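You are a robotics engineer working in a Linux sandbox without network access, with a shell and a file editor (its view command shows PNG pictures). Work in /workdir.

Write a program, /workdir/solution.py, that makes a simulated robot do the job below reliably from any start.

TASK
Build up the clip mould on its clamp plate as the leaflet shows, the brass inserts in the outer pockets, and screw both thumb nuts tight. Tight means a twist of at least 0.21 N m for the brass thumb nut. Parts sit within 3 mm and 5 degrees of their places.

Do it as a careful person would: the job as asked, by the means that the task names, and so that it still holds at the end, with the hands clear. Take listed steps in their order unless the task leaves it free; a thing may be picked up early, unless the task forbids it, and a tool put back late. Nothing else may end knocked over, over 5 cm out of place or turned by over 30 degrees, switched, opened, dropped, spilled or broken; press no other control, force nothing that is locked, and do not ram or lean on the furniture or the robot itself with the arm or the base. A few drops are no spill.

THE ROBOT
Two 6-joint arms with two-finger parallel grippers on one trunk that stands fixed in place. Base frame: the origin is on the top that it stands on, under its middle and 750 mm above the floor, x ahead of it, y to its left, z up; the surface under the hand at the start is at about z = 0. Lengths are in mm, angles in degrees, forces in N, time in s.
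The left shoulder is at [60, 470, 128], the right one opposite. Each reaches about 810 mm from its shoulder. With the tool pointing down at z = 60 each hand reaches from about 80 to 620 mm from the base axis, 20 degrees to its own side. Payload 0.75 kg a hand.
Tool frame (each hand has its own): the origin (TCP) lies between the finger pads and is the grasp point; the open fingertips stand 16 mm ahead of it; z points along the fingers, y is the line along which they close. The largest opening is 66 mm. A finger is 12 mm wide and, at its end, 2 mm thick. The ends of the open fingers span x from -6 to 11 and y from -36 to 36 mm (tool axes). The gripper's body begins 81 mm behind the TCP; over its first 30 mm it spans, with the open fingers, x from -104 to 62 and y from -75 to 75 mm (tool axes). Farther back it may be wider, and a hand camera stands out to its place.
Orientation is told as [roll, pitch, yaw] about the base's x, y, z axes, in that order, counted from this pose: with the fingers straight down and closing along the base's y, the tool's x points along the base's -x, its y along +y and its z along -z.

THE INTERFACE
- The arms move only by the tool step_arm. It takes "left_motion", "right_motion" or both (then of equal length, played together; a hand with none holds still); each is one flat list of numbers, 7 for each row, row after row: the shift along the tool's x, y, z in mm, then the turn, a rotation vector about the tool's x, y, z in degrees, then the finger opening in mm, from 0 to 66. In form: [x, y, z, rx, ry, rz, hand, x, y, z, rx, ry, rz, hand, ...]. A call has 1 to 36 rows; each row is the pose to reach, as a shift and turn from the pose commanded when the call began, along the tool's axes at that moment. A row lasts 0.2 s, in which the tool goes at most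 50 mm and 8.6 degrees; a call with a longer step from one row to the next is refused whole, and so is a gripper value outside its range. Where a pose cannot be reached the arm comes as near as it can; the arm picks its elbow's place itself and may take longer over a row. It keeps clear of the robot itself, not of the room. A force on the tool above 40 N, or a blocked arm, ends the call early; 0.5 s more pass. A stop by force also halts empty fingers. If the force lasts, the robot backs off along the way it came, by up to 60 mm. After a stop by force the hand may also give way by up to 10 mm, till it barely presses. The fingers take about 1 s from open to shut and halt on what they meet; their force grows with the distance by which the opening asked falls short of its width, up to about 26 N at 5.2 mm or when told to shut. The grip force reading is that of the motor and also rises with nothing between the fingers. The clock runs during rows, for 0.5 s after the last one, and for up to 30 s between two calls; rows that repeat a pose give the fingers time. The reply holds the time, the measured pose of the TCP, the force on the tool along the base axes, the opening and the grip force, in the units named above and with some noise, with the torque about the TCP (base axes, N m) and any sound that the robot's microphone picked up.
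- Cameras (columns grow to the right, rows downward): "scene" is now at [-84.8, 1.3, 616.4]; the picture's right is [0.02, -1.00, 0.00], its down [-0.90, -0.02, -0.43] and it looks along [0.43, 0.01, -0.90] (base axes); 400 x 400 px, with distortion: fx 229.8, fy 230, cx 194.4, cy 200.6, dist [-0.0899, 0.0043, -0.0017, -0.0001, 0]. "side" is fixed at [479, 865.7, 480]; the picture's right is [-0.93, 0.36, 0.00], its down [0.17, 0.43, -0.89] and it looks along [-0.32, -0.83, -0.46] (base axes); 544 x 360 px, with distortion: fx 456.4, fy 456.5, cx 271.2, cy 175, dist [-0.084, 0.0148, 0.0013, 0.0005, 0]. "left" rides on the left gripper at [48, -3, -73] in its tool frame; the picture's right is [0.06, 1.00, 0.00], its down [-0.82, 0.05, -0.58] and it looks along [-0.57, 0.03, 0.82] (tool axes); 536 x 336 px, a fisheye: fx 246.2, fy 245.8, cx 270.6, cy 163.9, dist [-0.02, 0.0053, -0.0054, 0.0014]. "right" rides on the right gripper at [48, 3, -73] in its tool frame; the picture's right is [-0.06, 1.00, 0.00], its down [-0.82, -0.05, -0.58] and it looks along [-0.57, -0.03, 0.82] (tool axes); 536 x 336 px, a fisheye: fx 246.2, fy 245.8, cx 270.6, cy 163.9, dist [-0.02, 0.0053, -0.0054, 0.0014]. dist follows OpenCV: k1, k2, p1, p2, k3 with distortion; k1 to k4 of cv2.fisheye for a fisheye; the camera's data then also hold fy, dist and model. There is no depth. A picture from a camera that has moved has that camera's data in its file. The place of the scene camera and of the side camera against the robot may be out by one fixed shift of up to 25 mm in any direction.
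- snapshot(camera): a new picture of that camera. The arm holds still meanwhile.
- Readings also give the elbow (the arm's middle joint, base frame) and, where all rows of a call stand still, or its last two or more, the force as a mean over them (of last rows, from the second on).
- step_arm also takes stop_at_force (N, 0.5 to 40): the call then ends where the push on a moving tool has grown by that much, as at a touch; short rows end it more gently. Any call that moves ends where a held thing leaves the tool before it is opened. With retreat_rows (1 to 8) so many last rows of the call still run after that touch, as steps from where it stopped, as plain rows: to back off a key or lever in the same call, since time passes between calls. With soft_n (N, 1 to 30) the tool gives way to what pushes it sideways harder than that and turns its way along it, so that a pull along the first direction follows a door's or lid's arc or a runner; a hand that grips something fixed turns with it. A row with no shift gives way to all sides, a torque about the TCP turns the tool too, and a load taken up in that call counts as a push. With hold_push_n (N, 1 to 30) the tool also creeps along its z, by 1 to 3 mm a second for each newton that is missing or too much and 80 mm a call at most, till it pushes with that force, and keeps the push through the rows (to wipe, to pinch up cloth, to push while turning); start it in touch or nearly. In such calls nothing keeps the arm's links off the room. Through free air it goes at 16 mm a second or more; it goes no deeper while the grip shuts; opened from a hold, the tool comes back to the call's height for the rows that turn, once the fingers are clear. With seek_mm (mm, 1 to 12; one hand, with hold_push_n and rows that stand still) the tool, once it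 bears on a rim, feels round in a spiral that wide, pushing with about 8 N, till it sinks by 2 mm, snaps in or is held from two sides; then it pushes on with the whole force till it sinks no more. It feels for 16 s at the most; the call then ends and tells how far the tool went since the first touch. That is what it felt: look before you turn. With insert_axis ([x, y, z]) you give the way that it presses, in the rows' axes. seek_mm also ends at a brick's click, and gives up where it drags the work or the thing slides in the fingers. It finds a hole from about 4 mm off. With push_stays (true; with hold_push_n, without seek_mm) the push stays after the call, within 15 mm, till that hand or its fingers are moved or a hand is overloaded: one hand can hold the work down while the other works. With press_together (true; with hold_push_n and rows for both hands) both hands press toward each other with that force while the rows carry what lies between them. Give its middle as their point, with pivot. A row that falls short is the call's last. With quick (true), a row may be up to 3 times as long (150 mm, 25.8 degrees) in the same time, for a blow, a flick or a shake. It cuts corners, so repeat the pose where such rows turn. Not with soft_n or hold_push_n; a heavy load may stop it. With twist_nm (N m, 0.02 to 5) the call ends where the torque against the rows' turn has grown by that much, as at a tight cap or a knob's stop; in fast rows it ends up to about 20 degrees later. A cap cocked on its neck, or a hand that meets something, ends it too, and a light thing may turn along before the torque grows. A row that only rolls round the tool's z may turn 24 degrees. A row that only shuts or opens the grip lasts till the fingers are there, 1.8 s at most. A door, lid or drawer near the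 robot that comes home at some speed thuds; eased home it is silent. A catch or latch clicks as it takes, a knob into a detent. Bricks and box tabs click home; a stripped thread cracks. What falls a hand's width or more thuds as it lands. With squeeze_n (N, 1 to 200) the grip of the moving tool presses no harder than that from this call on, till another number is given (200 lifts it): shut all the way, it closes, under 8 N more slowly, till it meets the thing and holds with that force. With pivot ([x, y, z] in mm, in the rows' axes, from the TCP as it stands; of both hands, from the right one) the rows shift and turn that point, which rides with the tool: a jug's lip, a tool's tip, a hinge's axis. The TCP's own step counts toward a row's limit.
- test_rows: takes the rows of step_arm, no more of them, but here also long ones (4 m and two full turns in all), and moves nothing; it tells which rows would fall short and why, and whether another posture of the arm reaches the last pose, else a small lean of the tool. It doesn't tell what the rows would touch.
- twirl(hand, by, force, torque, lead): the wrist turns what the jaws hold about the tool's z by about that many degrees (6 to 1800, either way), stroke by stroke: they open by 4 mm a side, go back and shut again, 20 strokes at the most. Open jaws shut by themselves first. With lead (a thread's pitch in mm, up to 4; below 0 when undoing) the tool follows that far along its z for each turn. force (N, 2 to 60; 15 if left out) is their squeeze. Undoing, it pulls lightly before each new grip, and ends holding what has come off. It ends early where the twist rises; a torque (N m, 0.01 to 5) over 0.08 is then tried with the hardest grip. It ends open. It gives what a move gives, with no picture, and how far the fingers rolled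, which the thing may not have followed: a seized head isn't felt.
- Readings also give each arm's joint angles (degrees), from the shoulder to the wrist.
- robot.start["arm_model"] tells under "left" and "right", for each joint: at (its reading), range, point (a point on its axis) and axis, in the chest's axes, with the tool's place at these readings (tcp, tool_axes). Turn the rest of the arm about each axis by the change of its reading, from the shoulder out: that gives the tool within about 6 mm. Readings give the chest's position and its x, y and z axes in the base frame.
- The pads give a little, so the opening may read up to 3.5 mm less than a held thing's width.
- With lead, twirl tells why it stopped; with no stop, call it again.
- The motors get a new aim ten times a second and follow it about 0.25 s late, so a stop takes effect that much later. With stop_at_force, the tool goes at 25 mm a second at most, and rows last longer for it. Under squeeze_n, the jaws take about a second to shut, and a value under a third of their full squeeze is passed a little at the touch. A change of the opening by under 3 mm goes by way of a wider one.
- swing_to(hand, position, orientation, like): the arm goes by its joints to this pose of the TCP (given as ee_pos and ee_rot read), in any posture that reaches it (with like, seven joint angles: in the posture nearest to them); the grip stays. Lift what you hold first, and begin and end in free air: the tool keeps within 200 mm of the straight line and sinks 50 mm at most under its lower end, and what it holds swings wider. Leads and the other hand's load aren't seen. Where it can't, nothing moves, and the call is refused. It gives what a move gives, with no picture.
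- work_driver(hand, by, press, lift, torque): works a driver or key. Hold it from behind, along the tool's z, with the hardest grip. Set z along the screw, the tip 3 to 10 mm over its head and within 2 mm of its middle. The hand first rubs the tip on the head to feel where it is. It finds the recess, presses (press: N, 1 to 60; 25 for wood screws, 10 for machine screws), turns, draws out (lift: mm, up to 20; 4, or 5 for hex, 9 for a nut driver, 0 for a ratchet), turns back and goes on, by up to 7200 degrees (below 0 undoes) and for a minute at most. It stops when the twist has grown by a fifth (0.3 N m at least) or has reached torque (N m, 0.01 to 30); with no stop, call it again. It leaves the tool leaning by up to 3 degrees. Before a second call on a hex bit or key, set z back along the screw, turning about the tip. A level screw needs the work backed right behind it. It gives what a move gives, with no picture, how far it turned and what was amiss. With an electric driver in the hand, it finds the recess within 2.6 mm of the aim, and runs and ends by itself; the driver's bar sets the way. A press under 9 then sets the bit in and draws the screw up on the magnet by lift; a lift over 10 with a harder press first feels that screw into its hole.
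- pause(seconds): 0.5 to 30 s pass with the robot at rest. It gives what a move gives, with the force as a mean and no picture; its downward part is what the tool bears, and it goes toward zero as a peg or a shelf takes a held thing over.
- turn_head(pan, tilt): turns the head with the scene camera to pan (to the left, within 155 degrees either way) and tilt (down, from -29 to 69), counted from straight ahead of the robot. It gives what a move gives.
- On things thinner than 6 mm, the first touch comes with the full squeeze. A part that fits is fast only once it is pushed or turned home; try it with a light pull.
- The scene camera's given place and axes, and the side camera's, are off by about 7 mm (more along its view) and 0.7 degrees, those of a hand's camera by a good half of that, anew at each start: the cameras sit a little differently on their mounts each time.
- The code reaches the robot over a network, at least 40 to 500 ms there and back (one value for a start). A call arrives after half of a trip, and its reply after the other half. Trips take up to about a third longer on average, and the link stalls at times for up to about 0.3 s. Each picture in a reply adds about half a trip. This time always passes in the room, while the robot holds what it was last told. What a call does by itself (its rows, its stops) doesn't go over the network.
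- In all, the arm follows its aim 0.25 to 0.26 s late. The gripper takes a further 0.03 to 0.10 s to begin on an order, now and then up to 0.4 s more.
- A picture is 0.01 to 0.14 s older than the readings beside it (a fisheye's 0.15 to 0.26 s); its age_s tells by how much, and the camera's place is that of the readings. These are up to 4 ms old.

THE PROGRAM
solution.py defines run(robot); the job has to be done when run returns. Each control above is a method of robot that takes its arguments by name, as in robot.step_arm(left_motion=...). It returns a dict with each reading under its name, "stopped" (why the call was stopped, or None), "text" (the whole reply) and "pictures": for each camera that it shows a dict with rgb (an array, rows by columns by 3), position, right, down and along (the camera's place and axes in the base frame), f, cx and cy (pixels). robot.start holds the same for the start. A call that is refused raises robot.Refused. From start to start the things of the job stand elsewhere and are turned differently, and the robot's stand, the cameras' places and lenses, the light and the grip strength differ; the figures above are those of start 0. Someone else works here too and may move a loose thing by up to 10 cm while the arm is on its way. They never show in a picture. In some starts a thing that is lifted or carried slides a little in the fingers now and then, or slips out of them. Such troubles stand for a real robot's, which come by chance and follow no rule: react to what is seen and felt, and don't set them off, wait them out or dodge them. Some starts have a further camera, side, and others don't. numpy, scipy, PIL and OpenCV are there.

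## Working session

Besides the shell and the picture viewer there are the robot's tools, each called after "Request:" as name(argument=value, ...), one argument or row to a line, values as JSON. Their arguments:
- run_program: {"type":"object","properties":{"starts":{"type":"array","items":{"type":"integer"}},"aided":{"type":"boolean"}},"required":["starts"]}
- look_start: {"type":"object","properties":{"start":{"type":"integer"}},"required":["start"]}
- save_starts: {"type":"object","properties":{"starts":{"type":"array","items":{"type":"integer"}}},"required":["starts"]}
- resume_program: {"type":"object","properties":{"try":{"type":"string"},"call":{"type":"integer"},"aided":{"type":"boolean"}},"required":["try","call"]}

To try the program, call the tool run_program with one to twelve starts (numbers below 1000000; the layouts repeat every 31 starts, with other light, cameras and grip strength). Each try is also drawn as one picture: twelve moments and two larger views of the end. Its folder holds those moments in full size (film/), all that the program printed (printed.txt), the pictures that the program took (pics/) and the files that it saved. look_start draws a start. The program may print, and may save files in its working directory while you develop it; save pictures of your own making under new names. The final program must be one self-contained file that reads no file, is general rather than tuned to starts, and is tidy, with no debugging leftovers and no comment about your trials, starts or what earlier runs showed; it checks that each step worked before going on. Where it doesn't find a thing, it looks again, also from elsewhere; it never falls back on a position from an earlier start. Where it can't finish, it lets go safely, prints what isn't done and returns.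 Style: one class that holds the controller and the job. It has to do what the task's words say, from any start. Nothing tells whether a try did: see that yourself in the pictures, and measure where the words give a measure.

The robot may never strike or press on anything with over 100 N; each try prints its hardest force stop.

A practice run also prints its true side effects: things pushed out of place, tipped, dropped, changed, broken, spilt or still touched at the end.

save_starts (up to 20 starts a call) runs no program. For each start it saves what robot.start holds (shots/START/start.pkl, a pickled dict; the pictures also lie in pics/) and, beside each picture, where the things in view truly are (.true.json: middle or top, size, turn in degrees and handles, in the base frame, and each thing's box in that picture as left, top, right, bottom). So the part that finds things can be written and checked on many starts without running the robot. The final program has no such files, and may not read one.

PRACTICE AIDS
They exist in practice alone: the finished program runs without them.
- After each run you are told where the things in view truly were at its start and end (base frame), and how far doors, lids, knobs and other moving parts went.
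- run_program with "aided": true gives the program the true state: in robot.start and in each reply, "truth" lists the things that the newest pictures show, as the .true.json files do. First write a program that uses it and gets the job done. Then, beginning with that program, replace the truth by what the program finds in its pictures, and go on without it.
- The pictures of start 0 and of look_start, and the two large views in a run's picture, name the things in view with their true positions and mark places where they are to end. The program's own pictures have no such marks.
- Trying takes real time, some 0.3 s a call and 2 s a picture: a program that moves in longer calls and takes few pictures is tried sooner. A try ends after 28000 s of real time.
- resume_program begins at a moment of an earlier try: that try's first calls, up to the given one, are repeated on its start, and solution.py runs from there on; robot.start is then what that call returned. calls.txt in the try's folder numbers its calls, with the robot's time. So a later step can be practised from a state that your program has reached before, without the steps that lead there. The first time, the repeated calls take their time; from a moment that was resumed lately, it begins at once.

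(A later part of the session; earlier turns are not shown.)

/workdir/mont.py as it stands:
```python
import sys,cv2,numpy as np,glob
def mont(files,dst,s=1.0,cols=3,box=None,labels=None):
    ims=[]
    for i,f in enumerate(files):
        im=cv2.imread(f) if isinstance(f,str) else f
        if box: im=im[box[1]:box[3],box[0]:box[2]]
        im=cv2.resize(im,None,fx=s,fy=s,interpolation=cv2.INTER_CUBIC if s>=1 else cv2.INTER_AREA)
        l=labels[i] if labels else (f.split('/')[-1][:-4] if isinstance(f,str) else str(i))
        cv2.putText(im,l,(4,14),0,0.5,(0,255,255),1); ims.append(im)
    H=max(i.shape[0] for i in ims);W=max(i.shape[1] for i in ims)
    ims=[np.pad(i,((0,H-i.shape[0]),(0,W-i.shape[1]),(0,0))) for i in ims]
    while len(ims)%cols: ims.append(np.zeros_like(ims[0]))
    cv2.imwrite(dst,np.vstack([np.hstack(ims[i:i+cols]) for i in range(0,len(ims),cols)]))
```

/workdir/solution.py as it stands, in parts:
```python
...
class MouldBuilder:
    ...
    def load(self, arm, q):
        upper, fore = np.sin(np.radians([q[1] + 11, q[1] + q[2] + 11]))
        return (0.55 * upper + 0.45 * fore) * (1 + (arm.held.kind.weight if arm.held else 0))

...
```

```bash
cd /workdir && cat dbg.py exp.py sm.sh seg.sh ed.py off.py mock.py; ls runs
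```

```text
# ======== development aids ========
import pickle, time, sys, traceback, zlib, resource
cv2.setNumThreads(1)
class Cap(Exception): pass
np.set_printoptions(precision=2, suppress=True, linewidth=200)
LOGF = open('dbg.txt', 'w'); FITS = []; CALLS = []
T0 = time.time(); CAP = 3600
def say(*a): print(f'[{len(CALLS)} {time.time()-T0:.0f}s {time.process_time():.0f}c]', *a, file=LOGF, flush=True); a[0] in ('END','MISHAP') and print('    at', [f.name for f in traceback.extract_tb(sys.exc_info()[2])], file=LOGF, flush=True)
class Spy:
    def __init__(s, r): s.r = r; s.start = r.start; s.Refused = r.Refused
    def __getattr__(s, n):
        def f(**kw):
            if time.time() - T0 > CAP: raise Cap()
            rep = getattr(s.r, n)(**kw); CALLS.append((n, kw, {k: v for k, v in rep.items() if k not in ('pictures', 'text')}))
            if rep.get('stopped'): say('STOPPED', n, rep['stopped'])
            for k in rep:
                if 'reach' in k or 'sound' in k or 'hear' in k: say('NOTE', k, rep[k])
            return rep
        return f
_locate = locate
def locate(view, shape, start, doubt, others=()):
    r = _locate(view, shape, start, doubt, others)
    o = outline(view, shape, r.T, others)
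    who = sys._getframe(1).f_code.co_name
    if who == 'attempt' and FITS and FITS[-1][0] == len(CALLS) and FITS[-1][5] == who:
        if FITS[-1][4] > r.share: return r
        FITS.pop()
    FITS.append((len(CALLS), o.pixels.astype(np.float32), None, r.T.copy(), r.share, who))
    if sys._getframe(1).f_code.co_name not in ('attempt','take_in','<listcomp>','find_leaflets','inspect'): say('  fit', len(shape.edges), 'moved', twist(inverse(start) @ r.T).round(1), f'share {r.share:.2f} n {r.count:.0f} rms {r.rms:.2f} stray {r.stray:.1f}')
    return r
def dump(): pickle.dump((CALLS, FITS), open('log.pkl', 'wb')); dump_views()
def truth(rep, name): return [t for t in rep['truth'] if name in t['name']]
class _P(pickle.Pickler):
    def persistent_id(s, o):
        for i, k in enumerate(ORDER + [STAND]):
            if o is k: return (i, -1)
            for j, t in enumerate(k.stances):
                if o is t: return (i, j)
class _U(pickle.Unpickler):
    def persistent_load(s, p):
        k = (ORDER + [STAND])[p[0]]
        return k if p[1] < 0 else k.stances[p[1]]
def checkpoint(b, name, **extra):
    _P(open(f'cp_{name}.pkl', 'wb')).dump((len(CALLS), {k: v for k, v in b.__dict__.items() if k not in ('robot', 'reply')}, extra)); say('CHECKPOINT', name, resource.getrusage(0).ru_maxrss // 1024, 'MB'); dump()
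def restore(robot, path):
    n, d, extra = _U(open(path, 'rb')).load(); b = MouldBuilder.__new__(MouldBuilder); b.__dict__.update(d); b.robot = Spy(robot)
    return b, extra
VIEWS=[];LAST=[]
_make_view=make_view
def flush_views():
    while LAST:
        v=LAST.pop(0);VIEWS.append(dict(call=v.call,T=v.T,f=v.f,c=v.c,k=v.k,fisheye=v.fisheye,clear=zlib.compress(np.packbits(v.clear,axis=1).tobytes()),shape=v.clear.shape))
def make_view(p):
    flush_views();v=_make_view(p);v.call=len(CALLS);LAST.append(v);return v
def dump_views(): flush_views();pickle.dump(VIEWS,open('views.pkl','wb'))
def run(robot):
    b=MouldBuilder(Spy(robot))
    try: b.work()
    finally: dump()
#!/bin/sh
# summary of runs NNN
for d in runs/$1_*; do echo "== $d $(tail -1 $d/dbg.txt | cut -d']' -f1)] $(cat $d/printed.txt | tail -2 | cut -c1-200)"; grep -E "MISHAP|END|NOTE|stirred 3.5|seen False|^    at" $d/dbg.txt | cut -c1-${2:-170} | head -${3:-14}; done
#!/bin/sh
# seg.sh RUN from to : dbg lines by call number, without fit lines unless $4
awk -v a=$2 -v b=$3 -v f=${4:-0} '{n=substr($1,2)+0} /^\[/ && n>=a && n<=b && (f || $4!="fit") && $4!="CHECKPOINT" {$2="";$3="";print}' runs/$1/dbg.txt | sed 's/\[ */[/g;s/  */ /g' | cut -c1-170
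def sub(p,pairs):
    p='/workdir/'+p;s=open(p).read()
    for a,b in pairs:
        assert s.count(a)==1,(s.count(a),a)
        s=s.replace(a,b)
    open(p,'w').write(s)
def cut(p,a,b,new):
    """replace from marker a up to (not including) marker b"""
    p='/workdir/'+p;s=open(p).read();assert s.count(a)==1,(s.count(a),a)
    i=s.index(a);j=s.index(b,i+1) if b else len(s)
    open(p,'w').write(s[:i]+new+s[j:])
"""offline helpers: load sources, checkpoints and views of a run"""
import sys,glob,json,pickle,os,time,zlib
os.environ.setdefault('OMP_NUM_THREADS','1')
exec(compile(''.join(open(f).read() for f in sorted(glob.glob('/workdir/src/[a-z]_*.py'))),'all','exec'),globals())
np.set_printoptions(precision=2,suppress=True,linewidth=170,legacy='1.25')
def say(*a): print(*a)
def checkpoint(*a,**k): pass
class _U(pickle.Unpickler):
    def persistent_load(s, p):
        k = (ORDER + [STAND])[p[0]]
        return k if p[1] < 0 else k.stances[p[1]]
def cp(run,name):
    n,d,extra=_U(open(f'/workdir/runs/{run}/cp_{name}.pkl','rb')).load();b=MouldBuilder.__new__(MouldBuilder);b.__dict__.update(d);return b
def view_at(run,call):
    from PIL import Image
    C,F=pickle.load(open(f'/workdir/runs/{run}/log.pkl','rb'))
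    fs={int(f.split('/')[-1].split('_')[0]):f for f in glob.glob(f'/workdir/runs/{run}/pics/*.png')}
    snaps=[i+1 for i,c in enumerate(C) if c[0]=='snapshot'];keys=sorted(k for k in fs if k>0)[-len(snaps):]
    d=[v for v in pickle.load(open(f'/workdir/runs/{run}/views.pkl','rb')) if v['call']==call][-1]
    v=Record(**d);v.rgb=np.asarray(Image.open(fs[keys[snaps.index(call)]]).convert('RGB'),np.float32)
    v.clear=np.unpackbits(np.frombuffer(zlib.decompress(v.clear),np.uint8).reshape(v.shape[0],-1) if isinstance(v.clear,bytes) else v.clear,axis=1)[:,:v.rgb.shape[1]].copy();balance(v);v.fits=[f for f in F if f[0]==call]
    return v
def snaps_of(run):
    C,F=pickle.load(open(f'/workdir/runs/{run}/log.pkl','rb'))
    return [i+1 for i,c in enumerate(C) if c[0]=='snapshot' and c[1]['camera']!='scene']
"""offline control-flow and planning check with ideal motion and sight"""
import sys,glob,json,pickle,os,time,traceback
os.environ['OMP_NUM_THREADS']='1'
exec(compile(''.join(open(f).read() for f in sorted(glob.glob('/workdir/src/[a-z]_*.py'))),'all','exec'),globals())
cv2.setNumThreads(1);np.set_printoptions(precision=1,suppress=True,linewidth=170,legacy='1.25')
LOG=[]
def say(*a): LOG.append(' '.join(map(str,a)))
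def checkpoint(*a,**k): pass
NAMES={'blue spacer block':SPACER,'yellow return spring':SPRING,'thick black washer':WASHER,'brass core insert':BRASS_INSERT,'black core insert':BLACK_INSERT,'red ejector plate':EJECTOR,'pocketed core plate':CORE,'cavity cover plate':COVER,'copper sprue bush':BUSH,'steel locating ring':RING,'brass thumb nut':NUT}
class Rob:
    class Refused(Exception): pass
    def __init__(s,st): s.start=st
    def turn_head(s,**k): pass
    def snapshot(s,camera): return s.start
_locate=locate
def locate(view,shape,prior,doubt,others=()):
    if view.fisheye and getattr(view,'fake',0): return Record(T=prior,share=.9,count=99,rms=.3,cov=np.eye(6)*.01,stray=0)
    return _locate(view,shape,prior,doubt,others)
_verify=verify
def verify(view,*a,**k): return Record(face=1,shown=1) if getattr(view,'fake',0) else _verify(view,*a,**k)
class M(MouldBuilder):
    n=0;looks=0;least=99
    def band(s,arm,q): return np.zeros(6),np.zeros(6)
    def learn_friction(s,*a): pass
    def play_rows(s,arm,motion,**o):
        s.n+=1;arm.q=arm.aim.copy();arm.opening=max(arm.jaws,getattr(s,'w',0)-1.5)
        assert len(motion)<=36
        if (arm.q<arm.chain.limits[:,0]).any() or (arm.q>arm.chain.limits[:,1]).any(): say('LIMIT',arm.name,arm.q)
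        s.reply={arm.name+'_ft_torque':[0,0,.4]}
    def look(s,arm): s.looks+=1;return Record(T=s.camera(arm),fisheye=True,fake=1)
    def take_in(s,*a): pass
    def plan(s,*a): p=MouldBuilder.plan(s,*a);s.w=p.grip.width;return p
    def screw_down(s,x): s.w=30;return MouldBuilder.screw_down(s,x)
def one(s):
    LOG.clear();t0=time.time()
    st=pickle.load(open(f'/workdir/shots/{s}/start.pkl','rb'));b=M(Rob(st));out={}
    for f in glob.glob(f'/workdir/shots/{s}/pics/*.true.json'):
        for t in json.load(open(f))['things']: out[(t['name'],tuple(t['centre']))]=t
    for t in out.values():
        k=NAMES.get(t['name'])
        if k: b.things.append(Record(kind=k,stance=k.stances[1 if k is WASHER or t['tilt'] else 0],T=upright(*t['centre'][:2],0,t['yaw']),distance=400,misses=[]))
    w=[t.T[:2,3] for t in b.loose(WASHER)]
    if len(w)==2: b.things.append(Record(kind=STAND,stance=STAND.stances[0],T=upright(*np.mean(w,0),0,np.degrees(np.arctan2(*(w[0]-w[1])[::-1]))),distance=400,misses=[]))
    for k in ORDER:
        while len(b.loose(k))<len(k.seats): b.things.append(Record(kind=k,stance=k.stances[0],T=upright(230,-390+50*len(b.things)-850,0,0),distance=400,misses=[]))
    fm=b.find_mould
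    def find_mould():
        fm();b.leaflets=[(LEAFLET.stances[0].shape,upright(b.state[54]+245,b.state[55]-25))]
    b.find_mould=find_mould
    try: b.work();r='ok' if not b.loose_nuts else 'FAILED'
    except Exception as e: r=traceback.format_exc()[-500:]
    open(f'/workdir/v/mock{s}.txt','w').write('\n'.join(LOG))
    odd=[l for l in LOG if any(k in l for k in ('LIMIT','MISHAP')) or l.startswith('plan') and (float(l.split('cost ')[1].split()[0])>8.5 or 'lean 0' not in l)]
    return f"{s} {r} mould {b.state[MOULD][:2].round()} calls {b.n} looks {b.looks} relays {sum(l.startswith('relay') for l in LOG)} {time.time()-t0:.0f}s"+''.join('\n     '+l[:120] for l in list(dict.fromkeys(odd))[:5])
if __name__=='__main__':
    from multiprocessing import Pool
    with Pool(2) as p:
        for r in p.imap(one,[int(x) for x in sys.argv[1:]] or range(31)): print(r,flush=True)
003_start9
004_start0
005_start0
006_start0
006_start1
006_start8
007_start0
007_start8
008_start0
009_start0
010_start31
010_start62
010_start93
011_start0
012_start0
013_start0
014_start0
015_start0
016_start0
017_start0
018_start0
019_start1
019_start11
019_start14
019_start17
019_start27
019_start29
019_start4
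019_start6
019_start7
020_start0
020_start11
020_start4
021_start0
021_start11
021_start4
022_start0
022_start11
022_start4
022_start6
022_start7
022_start9
```

View /workdir/start0/pics/000_scene.png

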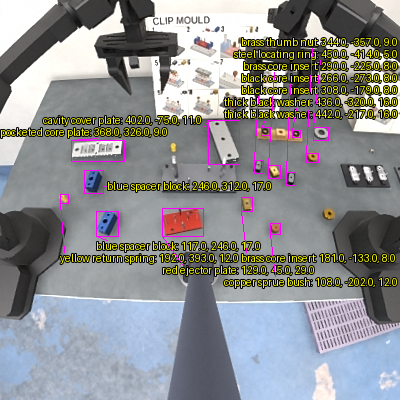

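```bash
cd /workdir && ./sm.sh 022; cat ov.py pk.py tx.py t_held.py; ls runs/022_start6 | head -50; cat runs/022_start6/printed.txt | tail -30
```

```text
== runs/022_start0 [231 889s 133c] 
[194 779s 125c] seen False [-0.56 -0.54 65.6  -0.23  0.22 -0.18]
== runs/022_start11 [77 383s 68c] 
[48 281s 59c] MISHAP RuntimeError('stopped in row 9 (left hand): the held thing left the tool; the commanded pose is now the measured one')
    at ['persist', 'step', 'deliver', 'fit_part', 'travel', 'follow', 'send', 'play_rows']
== runs/022_start4 [524 1733s 203c] 
[164 670s 104c] seen False [-0.46 -1.23 68.55  0.12  0.01 -0.03]
[267 957s 127c] MISHAP RuntimeError('it does not go in')
    at ['persist', 'step', 'deliver']
[304 1073s 138c] MISHAP RuntimeError('it does not go in')
    at ['persist', 'step', 'deliver']
[383 1342s 169c] seen False [-0.47 -0.22 48.73  0.18  0.13 -0.03]
[475 1599s 188c] MISHAP RuntimeError('it is not where it was')
    at ['persist', 'step', 'fetch', 'sight_thing']
[482 1617s 192c] MISHAP RuntimeError('it is not where it was')
    at ['persist', 'step', 'fetch', 'sight_thing']
== runs/022_start6 [718 2514s 254c] The mould is built up and both thumb nuts are tight.
[140 598s 97c] MISHAP RuntimeError('no hand can get at it')
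    at ['persist', 'step', 'fetch', 'plan']
[194 868s 158c] seen False [-1.02  1.82 68.69  0.42 -0.01 -0.12]
[261 1133s 175c]   stirred 3.5 [ 1.06 -0.42  7.18 -0.47 -0.72  1.73]
[272 1211s 176c]   stirred 3.5 [ 0.62 -0.2   6.98 -0.56 -0.29  1.18]
[274 1216s 176c] MISHAP RuntimeError('it does not go in')
    at ['persist', 'step', 'deliver']
[289 1339s 182c]   stirred 3.5 [-0.78 -1.72  7.21  0.59  0.7  -0.24]
[300 1417s 183c]   stirred 3.5 [-0.96 -0.96  6.98  0.71  0.91  0.71]
[302 1423s 183c] MISHAP RuntimeError('it does not go in')
    at ['persist', 'step', 'deliver']
[406 1747s 216c] seen False [-0.27 -0.51 49.85  0.23  0.15 -0.05]
[471 1938s 230c] MISHAP RuntimeError('it is not between the fingers as it should be')
    at ['persist', 'step', 'deliver', 'fit_part', 'observe', 'check_held']
== runs/022_start7     at ['work', 'assemble', 'add', 'persist'] Gave up: it is not where it was. Not in place: 1 x brass insert, 2 x black insert, 1 x cover plate, 1 x sprue bush, 1 x locating ring, 2 x washer, 2 x thumb nut. Thumb nuts not tight: 2.
[180 808s 126c] MISHAP RuntimeError('it is not where it was')
    at ['persist', 'step', 'fetch', 'sight_thing']
[197 879s 137c] seen False [-0.35 -0.43 68.05 -0.01  0.07  0.02]
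[240 1072s 145c]   stirred 3.5 [ 8.82 -0.09 22.79 -0.1  -1.57 -0.09]
[242 1082s 145c] MISHAP RuntimeError('it does not go in')
    at ['persist', 'step', 'deliver']
[247 1108s 149c] NOTE right hand out of reach, approached as far as the arm can row 5 (row 5: the arm can't take that pose from this posture; short by 5.0 mm and 1.0 degr
[247 1108s 149c] MISHAP RuntimeError('right hand out of reach, approached as far as the arm can')
    at ['persist', 'step', 'deliver', 'set_down', 'move', 'follow', 'send', 'play_rows']
[289 1329s 163c]   stirred 3.5 [ 9.17  0.68 18.69 -0.46 -1.64  0.08]
[291 1338s 163c] MISHAP RuntimeError('it does not go in')
    at ['persist', 'step', 'deliver']
[296 1360s 166c] NOTE right hand out of reach, approached as far as the arm can row 4 (row 4: the arm can't take that pose from this posture; short by 14.0 mm and 3.0 deg
[296 1360s 166c] MISHAP RuntimeError('right hand out of reach, approached as far as the arm can')
== runs/022_start9 [316 1241s 191c] 
[210 858s 126c] seen False [-1.11  0.12 67.88 -0.09 -0.13 -0.1 ]
[229 914s 133c] MISHAP RuntimeError('it is not where it was')
    at ['persist', 'step', 'fetch', 'sight_thing']
# overlay fits: python ov.py RUN [from to] [scale]
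import sys,pickle,glob,cv2,numpy as np
from mont import mont
run=sorted(glob.glob(f'/workdir/runs/{sys.argv[1]}*'))[0]
CALLS,FITS=pickle.load(open(run+'/log.pkl','rb'))
sel=[int(x) for x in sys.argv[2].split(',')] if len(sys.argv)>2 and sys.argv[2]!='all' else None
s=float(sys.argv[3]) if len(sys.argv)>3 else 1.5
box=[int(x) for x in sys.argv[4].split(',')] if len(sys.argv)>4 else (90,0,450,260)
cols=int(sys.argv[5]) if len(sys.argv)>5 else 3
fs={int(f.split('/')[-1].split('_')[0]):f for f in glob.glob(run+'/pics/*.png')}
snaps=[i+1 for i,c in enumerate(CALLS) if c[0]=='snapshot'];keys=sorted(k for k in fs if k>0)[-len(snaps):]
ims=[];lab=[]
for n,k in zip(snaps,keys):
    if sel and not (n in sel if len(sel)!=2 else sel[0]<=n<=sel[1]): continue
    im=cv2.imread(fs[k]);im=(255*(im/255.)**.8).astype(np.uint8);im=cv2.resize(im,None,fx=s,fy=s,interpolation=cv2.INTER_CUBIC)
    ff=[f for f in FITS if f[0]==n]
    if len(ff)>5: ff=[max(ff[:-1],key=lambda f:f[4]),ff[-1]]
    for j,f in enumerate(ff if len(sys.argv)<7 else []):
        for p in f[1]: cv2.circle(im,tuple(int(round(x*16)) for x in (p+.5)*s-.5),10,[(0,255,0),(255,0,255),(255,255,0),(0,128,255)][j%4],-1,cv2.LINE_AA,4)
    ims.append(im[int(box[1]*s):int(box[3]*s),int(box[0]*s):int(box[2]*s)].copy());lab.append(str(n))
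mont(ims,'/workdir/v/a.png',1,cols,labels=lab)
# pk.py RUN call,call,.. scale box cols : raw pictures by call number
import sys,glob,cv2,numpy as np
from mont import mont
run='/workdir/runs/'+sys.argv[1]
snaps=[int(l.split()[0]) for l in open(run+'/calls.txt') if l.split()[-1]=='snapshot']
fs={int(f.split('/')[-1].split('_')[0]):f for f in glob.glob(run+'/pics/*.png')};keys=sorted(k for k in fs if k>0)
s=float(sys.argv[3]) if len(sys.argv)>3 else 1
box=[int(x) for x in sys.argv[4].split(',')] if len(sys.argv)>4 else (0,0,536,336)
sel=[int(x) for x in sys.argv[2].split(',')]
ims=[(255*(cv2.imread(fs[keys[snaps.index(n)]])[box[1]:box[3],box[0]:box[2]]/255.)**.8).astype(np.uint8) for n in sel]
mont([cv2.resize(im,None,fx=s,fy=s,interpolation=cv2.INTER_CUBIC) for im in ims],'/workdir/v/a.png',1,int(sys.argv[5]) if len(sys.argv)>5 else 3,labels=list(map(str,sel)))
import pickle,sys
C,F=pickle.load(open(f'runs/{sys.argv[1]}/log.pkl','rb'))
a,b=map(int,sys.argv[2].split(','))
for i in range(a,b+1):
    n,kw,r=C[i-1]
    h='left' if 'left_motion' in kw or kw.get('camera')=='left' else 'right'
    m=kw.get(h+'_motion')
    print(i,n,h,'' if m is None else f'{len(m)//7} rows last {[round(x,1) for x in m[-7:]]}',{k:v for k,v in kw.items() if 'motion' not in k},*[(k,r.get(h+'_'+k)) for k in ('ee_pos','force','opening','grip_force')] if m else '',r.get('stopped') or '',[ (k,r[k]) for k in r if not k.startswith(('left','right','chest','head','text','stopped','truth','clock'))] if m else '')
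from off import *
import re,off
def one(run):
    out=[];off.say=lambda *a:out.append(' '.join(map(str,a[1:])))
    C,F=pickle.load(open(f'runs/{run}/log.pkl','rb'));S=snaps_of(run)
    b=cp(run,'map');held=None;res=[]
    for l in open(f'runs/{run}/dbg.txt'):
        m=re.match(r'\[(\d+) [^\]]*\] (.*)',l)
        if not m: continue
        c,t=int(m[1]),m[2]
        if c>700: break
        if t.startswith('CHECKPOINT'): b=cp(run,t.split()[1])
        if t.startswith('===== ') and 'screw' not in t: kind=[k for k in ORDER if k.name==t[6:].strip()][0]
        if t.startswith('opening'): held=None
        if t.startswith('in hand'):
            v=view_at(run,c);arm=b.arms[C[c-1][1]['camera']=='right']
            if held is None: held=Record(kind=kind,T=v.fits[0][3],first=v.fits[0][3],share=.8);res.append(f'\n{kind.name[:8]:8}')
            arm.held=held
            if len(v.fits) in (3,4,15,16): v.T=b.place(MOULD)@inverse(v.fits[-1][3])
            ok=b.sight_held(arm,v);x=out[-1];tw=np.array(x[1:x.index(']')].split(),float);r=x[x.index(']')+1:].split()
            res.append(f"{c}:{'' if ok else 'FAIL'}{r[0]}"+('*' if r[-1]!='2' else '')+(str(tw[[0,2,4]]).replace(' ',',').replace(',,',',') if np.abs(tw/[1.2,1,1.2,2,2.5,2]).max()>1 else ''))
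    return run+' '.join(res)
if __name__=='__main__':
    from multiprocessing import Pool
    with Pool(2) as p:
        for r in p.imap(one,sys.argv[1:]): print(r)
calls.txt
cp_black0.pkl
cp_black1.pkl
cp_brass0.pkl
cp_brass1.pkl
cp_core0.pkl
cp_cover0.pkl
cp_ejector0.pkl
cp_locating0.pkl
cp_map.pkl
cp_spacer0.pkl
cp_spacer1.pkl
cp_spring0.pkl
cp_spring1.pkl
cp_sprue0.pkl
cp_thumb0.pkl
cp_thumb1.pkl
cp_washer0.pkl
cp_washer1.pkl
dbg.txt
film
film.png
log.pkl
pics
printed.txt
solution.py
views.pkl
The mould is built up and both thumb nuts are tight.
```

```bash
cd /workdir && for d in runs/022_* runs/021_* ; do echo $d $(stat -c '%y' $d/solution.py | cut -c12-19) $(stat -c '%y' $d/dbg.txt | cut -c12-19) $(stat -c '%y' $d/calls.txt | cut -c12-19) $(ls -tr --full-time $d/pics | sed -n 2p | awk '{print $7}' | cut -c1-8)  $(ls -t --full-time $d/pics | sed -n 2p | awk '{print $7}' | cut -c1-8) $(tail -1 $d/calls.txt); done; nproc; free -m; python - <<'E'
import json,glob,collections
d=collections.defaultdict(list)
for f in glob.glob('shots/*/pics/*.true.json'):
    for t in json.load(open(f))['things']: d[t['name']].append(t)
for k,v in d.items(): print(k,len(v),v[0].get('size'),max(t['centre'][2] for t in v))
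print(v[0])
E
```

```text
runs/022_start0 15:59:25 16:14:15 00:00:00 00:00:00 00:00:00 231 506.1 s snapshot
runs/022_start11 15:59:23 16:05:47 00:00:00 00:00:00 00:00:00 132 474.6 s snapshot
runs/022_start4 15:59:53 16:28:47 00:00:00 00:00:00 00:00:00 525 1011.0 s step_arm
runs/022_start6 15:59:25 16:41:20 00:00:00 00:00:00 00:00:00 724 1479.1 s step_arm
runs/022_start7 15:59:54 17:14:23 00:00:00 00:00:00 00:00:00 979 3157.2 s step_arm
runs/022_start9 15:59:23 16:20:06 00:00:00 00:00:00 00:00:00 316 737.7 s snapshot
runs/021_start0 15:41:32 15:49:56 00:00:00 00:00:00 00:00:00 153 391.5 s step_arm
runs/021_start11 15:41:30 15:49:54 00:00:00 00:00:00 00:00:00 152 407.4 s step_arm
runs/021_start4 15:41:30 15:50:24 00:00:00 00:00:00 00:00:00 177 402.0 s snapshot
2
               total        used        free      shared  buff/cache   available
Mem:            3984         344        3564          13         295        3639
Swap:              0           0           0
blue spacer block 248 [26.0, 56.0, 34.0] 17.0
yellow return spring 248 [14.0, 14.0, 23.0] 12.0
thick black washer 248 [26.0, 26.0, 5.0] 16.0
red ejector plate 124 [100.0, 56.0, 58.0] 29.0
pocketed core plate 124 [160.0, 56.0, 18.0] 9.0
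brass core insert 248 [20.0, 34.0, 16.0] 8.0
black core insert 248 [20.0, 34.0, 16.0] 8.0
cavity cover plate 124 [160.0, 56.0, 22.0] 11.0
copper sprue bush 124 [24.0, 24.0, 24.0] 12.0
steel locating ring 124 [48.0, 48.0, 10.0] 5.0
brass thumb nut 124 [30.0, 30.0, 17.0] 9.0
{'name': 'brass thumb nut', 'centre': [236.0, -239.0, 9.0], 'size': [30.0, 30.0, 17.0], 'yaw': 12.0, 'tilt': 0, 'foot_top_z': [0.0, 17.0], 'box': [346, 177, 359, 187]}
```

```bash
cd /workdir && grep -E "=====|CHECKPOINT map" runs/022_start6/dbg.txt | cut -c1-60; awk '{print $NF}' runs/022_start6/calls.txt | sort | uniq -c; head -5 runs/022_start6/calls.txt; ./seg.sh 022_start6 560 724 | head -70
```

```text
[40 249s 55c] CHECKPOINT map
[40 249s 55c] ===== spacer
[66 353s 66c] ===== spacer
[97 451s 77c] ===== ejector plate
[121 528s 86c] ===== spring
[140 598s 97c] ===== spring
[180 804s 151c] ===== core plate
[207 904s 159c] ===== brass insert
[238 1009s 169c] ===== brass insert
[344 1576s 195c] ===== black insert
[368 1638s 201c] ===== black insert
[390 1699s 209c] ===== cover plate
[416 1772s 218c] ===== sprue bush
[437 1838s 221c] ===== locating ring
[456 1893s 226c] ===== washer
[484 1973s 232c] ===== washer
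[519 2054s 241c] ===== thumb nut
[542 2100s 245c] ===== thumb nut
[563 2142s 248c] ===== screw -66.0
[652 2367s 252c] ===== screw 66.0
    189 snapshot
    534 step_arm
      1 turn_head
1 4.0 s step_arm
2 7.5 s step_arm
3 8.6 s turn_head
4 8.8 s snapshot
5 14.3 s step_arm
[563 inspect thumb nut 0.94 71 [0.09 0.56 0.28 -0.5 0.37 0. ]
[563 ===== screw -66.0
[568 nut [-65.89 -0.08 104.18 -0.25 -0.47 0. ] 0.74
[575 stroke 0.06 27.4
[579 nut [-65.73 -0.11 103.14 0.03 -0.05 0. ] 0.83
[583 stroke 0.06 27.4
[587 nut [-65.98 0.04 101.46 -0.81 -0.42 0. ] 0.76
[590 stroke 0.06 27.4
[594 nut [-65.94 -0.06 100.61 -0.7 -0.12 0. ] 0.80
[596 stroke 0.1 27.4
[600 nut [-65.96 -0.06 98.91 -0.89 -0.16 -0. ] 0.82
[603 stroke 0.01 27.4
[607 nut [-65.81 -0.1 97.91 -0.4 -0.07 0. ] 0.78
[609 stroke 0.01 27.4
[613 nut [-65.78 -0.06 96.64 -0.76 -0.05 -0. ] 0.89
[640 twists [0.07 0.06 0.01 0.06 0.05 0.04 0.04 0.1 0.02 0.05 0.02 0.05 0.04 0.03 0.03 0.09 0.01 0.05 0.08 0.13 0.16 0.2 0.22 0.26 0.28 0.4 ]
[645 nut [-65.83 -0.07 95.39 -0.88 -0.08 0. ] 0.84
[648 twists [0.55 0.52]
[652 ===== screw 66.0
[659 nut [65.97 0.27 104.75 -0.37 -0.55 0. ] 0.83
[662 stroke 0.07 29.6
[666 nut [66.29 0.04 103.55 -0.04 -0.02 0. ] 0.80
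[672 stroke 0.06 29.6
[676 nut [66.36 0.15 102.16 0.09 0.01 -0. ] 0.76
[678 stroke 0.03 29.6
[682 nut [66.17 0.16 101.26 -0.11 -0.03 0. ] 0.75
[684 stroke 0.06 28.6
[688 nut [66.18 0.13 100.07 -0.08 -0.03 -0. ] 0.75
[694 stroke 0.05 27.7
[698 nut [66.33 0.09 98.13 0.02 0.43 -0. ] 0.76
[700 stroke 0.03 27.4
[704 nut [66.29 0.19 97.07 -0.35 0.08 0. ] 0.78
[708 stroke 0.17 28.9
[712 nut [66.38 0.16 95.6 0.21 0.97 0. ] 0.80
[718 twists [-0.02 0.51 0.62]
```

```bash
cd /workdir && ./seg.sh 022_start7 205 300 | grep -v "at \[" | head -50; grep -E "NOTE|STOPPED" runs/022_start7/dbg.txt | cut -c1-260 | head -20
```

```text
[205 in hand [0. 0. -0. -0. -0.1 -0. ] 0.88 0.37 2
[205 seen True [0.92 0.07 0.3 0.25 -0.14 0.03]
[209 inspect core plate 0.99 251 [-0.17 -0.19 0.33 -0.35 0.25 -0.01]
[209 ===== brass insert
[209 plan brass insert right [194. -259.] cost 0.1 w 34.0 lean 0 turn 0 (-41, 0, 60) up True
[212 plan brass insert right [193. -258.] cost 0.1 w 34.0 lean 0 turn 0 (-41, 0, 60) up True
[216 opening 33.6 34.0
[218 in hand [1. -0. -0.2 0.2 -1.1 0.1] 0.95 0.29 2
[218 held [4.5 -0.6 25.78 -0.12 1.23 0.04] seating 5.5 turn 0 best 5.4 right
[220 in hand [-0.3 -0.1 0.7 -0. 0.5 0.3] 0.90 0.33 2
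[220 seen True [0.59 0.72 27.43 -0.11 0.56 -0.22]
[222 in hand [0.1 0. -0.3 0. -0.1 0.1] 0.84 0.32 2
[222 seen True [0.02 0.69 19.22 -0.07 0.13 -0.32]
[222 settled [0.02 0.69 19.22 -0.07 0.13 -0.32]
[223 at 14.0 [-0.23 0.63 8.21 -0.02 -0. 0.12]
[224 at 8.0 [0.35 0.23 4.54 -0.03 -0.23 -0.06]
[225 down [0.83 -0.06 -0.62 0.03 -0.21 -0.11]
[226 in hand [-13.5 0.4 -5.6 0.1 13.9 -0.1] 0.63 0.33 14
[226 seen True [10.98 0.49 5.63 -0.1 13.68 -0.04]
[230 in hand [-0.1 -0.6 0.2 -0. 0.5 0.3] 0.62 0.19 2
[230 seen True [2.99 0.04 31.45 0.12 -0.01 0.02]
[232 in hand [-4.8 -0.1 -5.4 -0. 3.3 0.3] 0.58 0.24 14
[232 seen True [6.99 0.19 27.21 -0.12 2.4 -0.18]
[235 settled [6.72 1.76 27.04 -0.52 -1.42 0.48]
[237 at 14.000000000000021 [6.6 1.22 26.4 -0.79 -2.2 0.21]
[238 stirred 1.5 [6.96 -1.05 26.75 -0.93 -2.27 0.08]
[239 stirred 2.5 [7.39 -2.04 26.57 -0.89 -2.09 -0.01]
[240 stirred 3.5 [8.82 -0.09 22.79 -0.1 -1.57 -0.09]
[242 MISHAP RuntimeError('it does not go in')
[244 held [-14.62 -0.31 11.83 -0.12 -16.87 0.85] seating inf turn 0 best 5.4 right
[244 relay (np.float64(5.07735256937903), 100, -60, 90)
[246 in hand [8.5 0.1 10.1 -0.1 22.1 -0.1] 0.57 0.42 14
[247 NOTE right hand out of reach, approached as far as the arm can row 5 (row 5: the arm can't take that pose from this posture; short by 5.0 mm and 1.0 degrees)
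[247 MISHAP RuntimeError('right hand out of reach, approached as far as the arm can')
[249 held [-18.86 -0.42 23.9 0.02 -38.95 0.7 ] seating 21.8 turn 0 best 5.4 right
[249 relay (np.float64(10.640627079843092), 80, -120, 90)
[251 in hand [-0.3 0. 0.5 -0. 1.7 -0. ] 0.58 0.37 2
[253 set down [4.79 -1.78 4.35 -0.08 -1.52 -0.17]
[256 plan brass insert right [82. -115.] cost 0.0 w 34.0 lean 0 turn 0 (-41, 0, 60) up True
[258 plan brass insert right [81. -119.] cost 0.0 w 34.0 lean 0 turn 0 (-41, 0, 60) up True
[263 opening 33.6 34.0
[265 in hand [0.5 -0. -0.2 -0.1 -1. 0.3] 0.95 0.32 2
[265 held [3.76 -0.51 24.95 -0.36 1.24 0.26] seating 6.7 turn 0 best 5.4 right
[267 in hand [-0.3 -0. 0.6 0. 0.3 0.1] 0.89 0.37 2
[267 seen True [0.49 2.29 27.68 0.2 0.17 -0.07]
[269 in hand [0. -0. -0.3 0.1 0.1 0. ] 0.83 0.37 2
[269 seen True [0.27 1.98 19.96 0.11 0.24 -0.09]
[271 settled [0.24 0.44 17.52 -0.02 0.21 0.26]
[272 at 14.0 [0.9 0.5 9.56 0.07 0.18 0.03]
[273 at 8.0 [0.9 0.17 3.97 0.05 0.17 0.02]
[247 1108s 149c] NOTE right hand out of reach, approached as far as the arm can row 5 (row 5: the arm can't take that pose from this posture; short by 5.0 mm and 1.0 degrees)
[296 1360s 166c] NOTE right hand out of reach, approached as far as the arm can row 4 (row 4: the arm can't take that pose from this posture; short by 14.0 mm and 3.0 degrees)
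[344 1572s 180c] NOTE right hand out of reach, approached as far as the arm can row 5 (row 5: the arm can't take that pose from this posture; short by 14.0 mm and 3.0 degrees)
[350 1593s 183c] STOPPED step_arm stopped in row 3 (right hand): the force on the tool passed its limit at 48 N (the readings are from after the stop); the commanded pose is now the measured one
```

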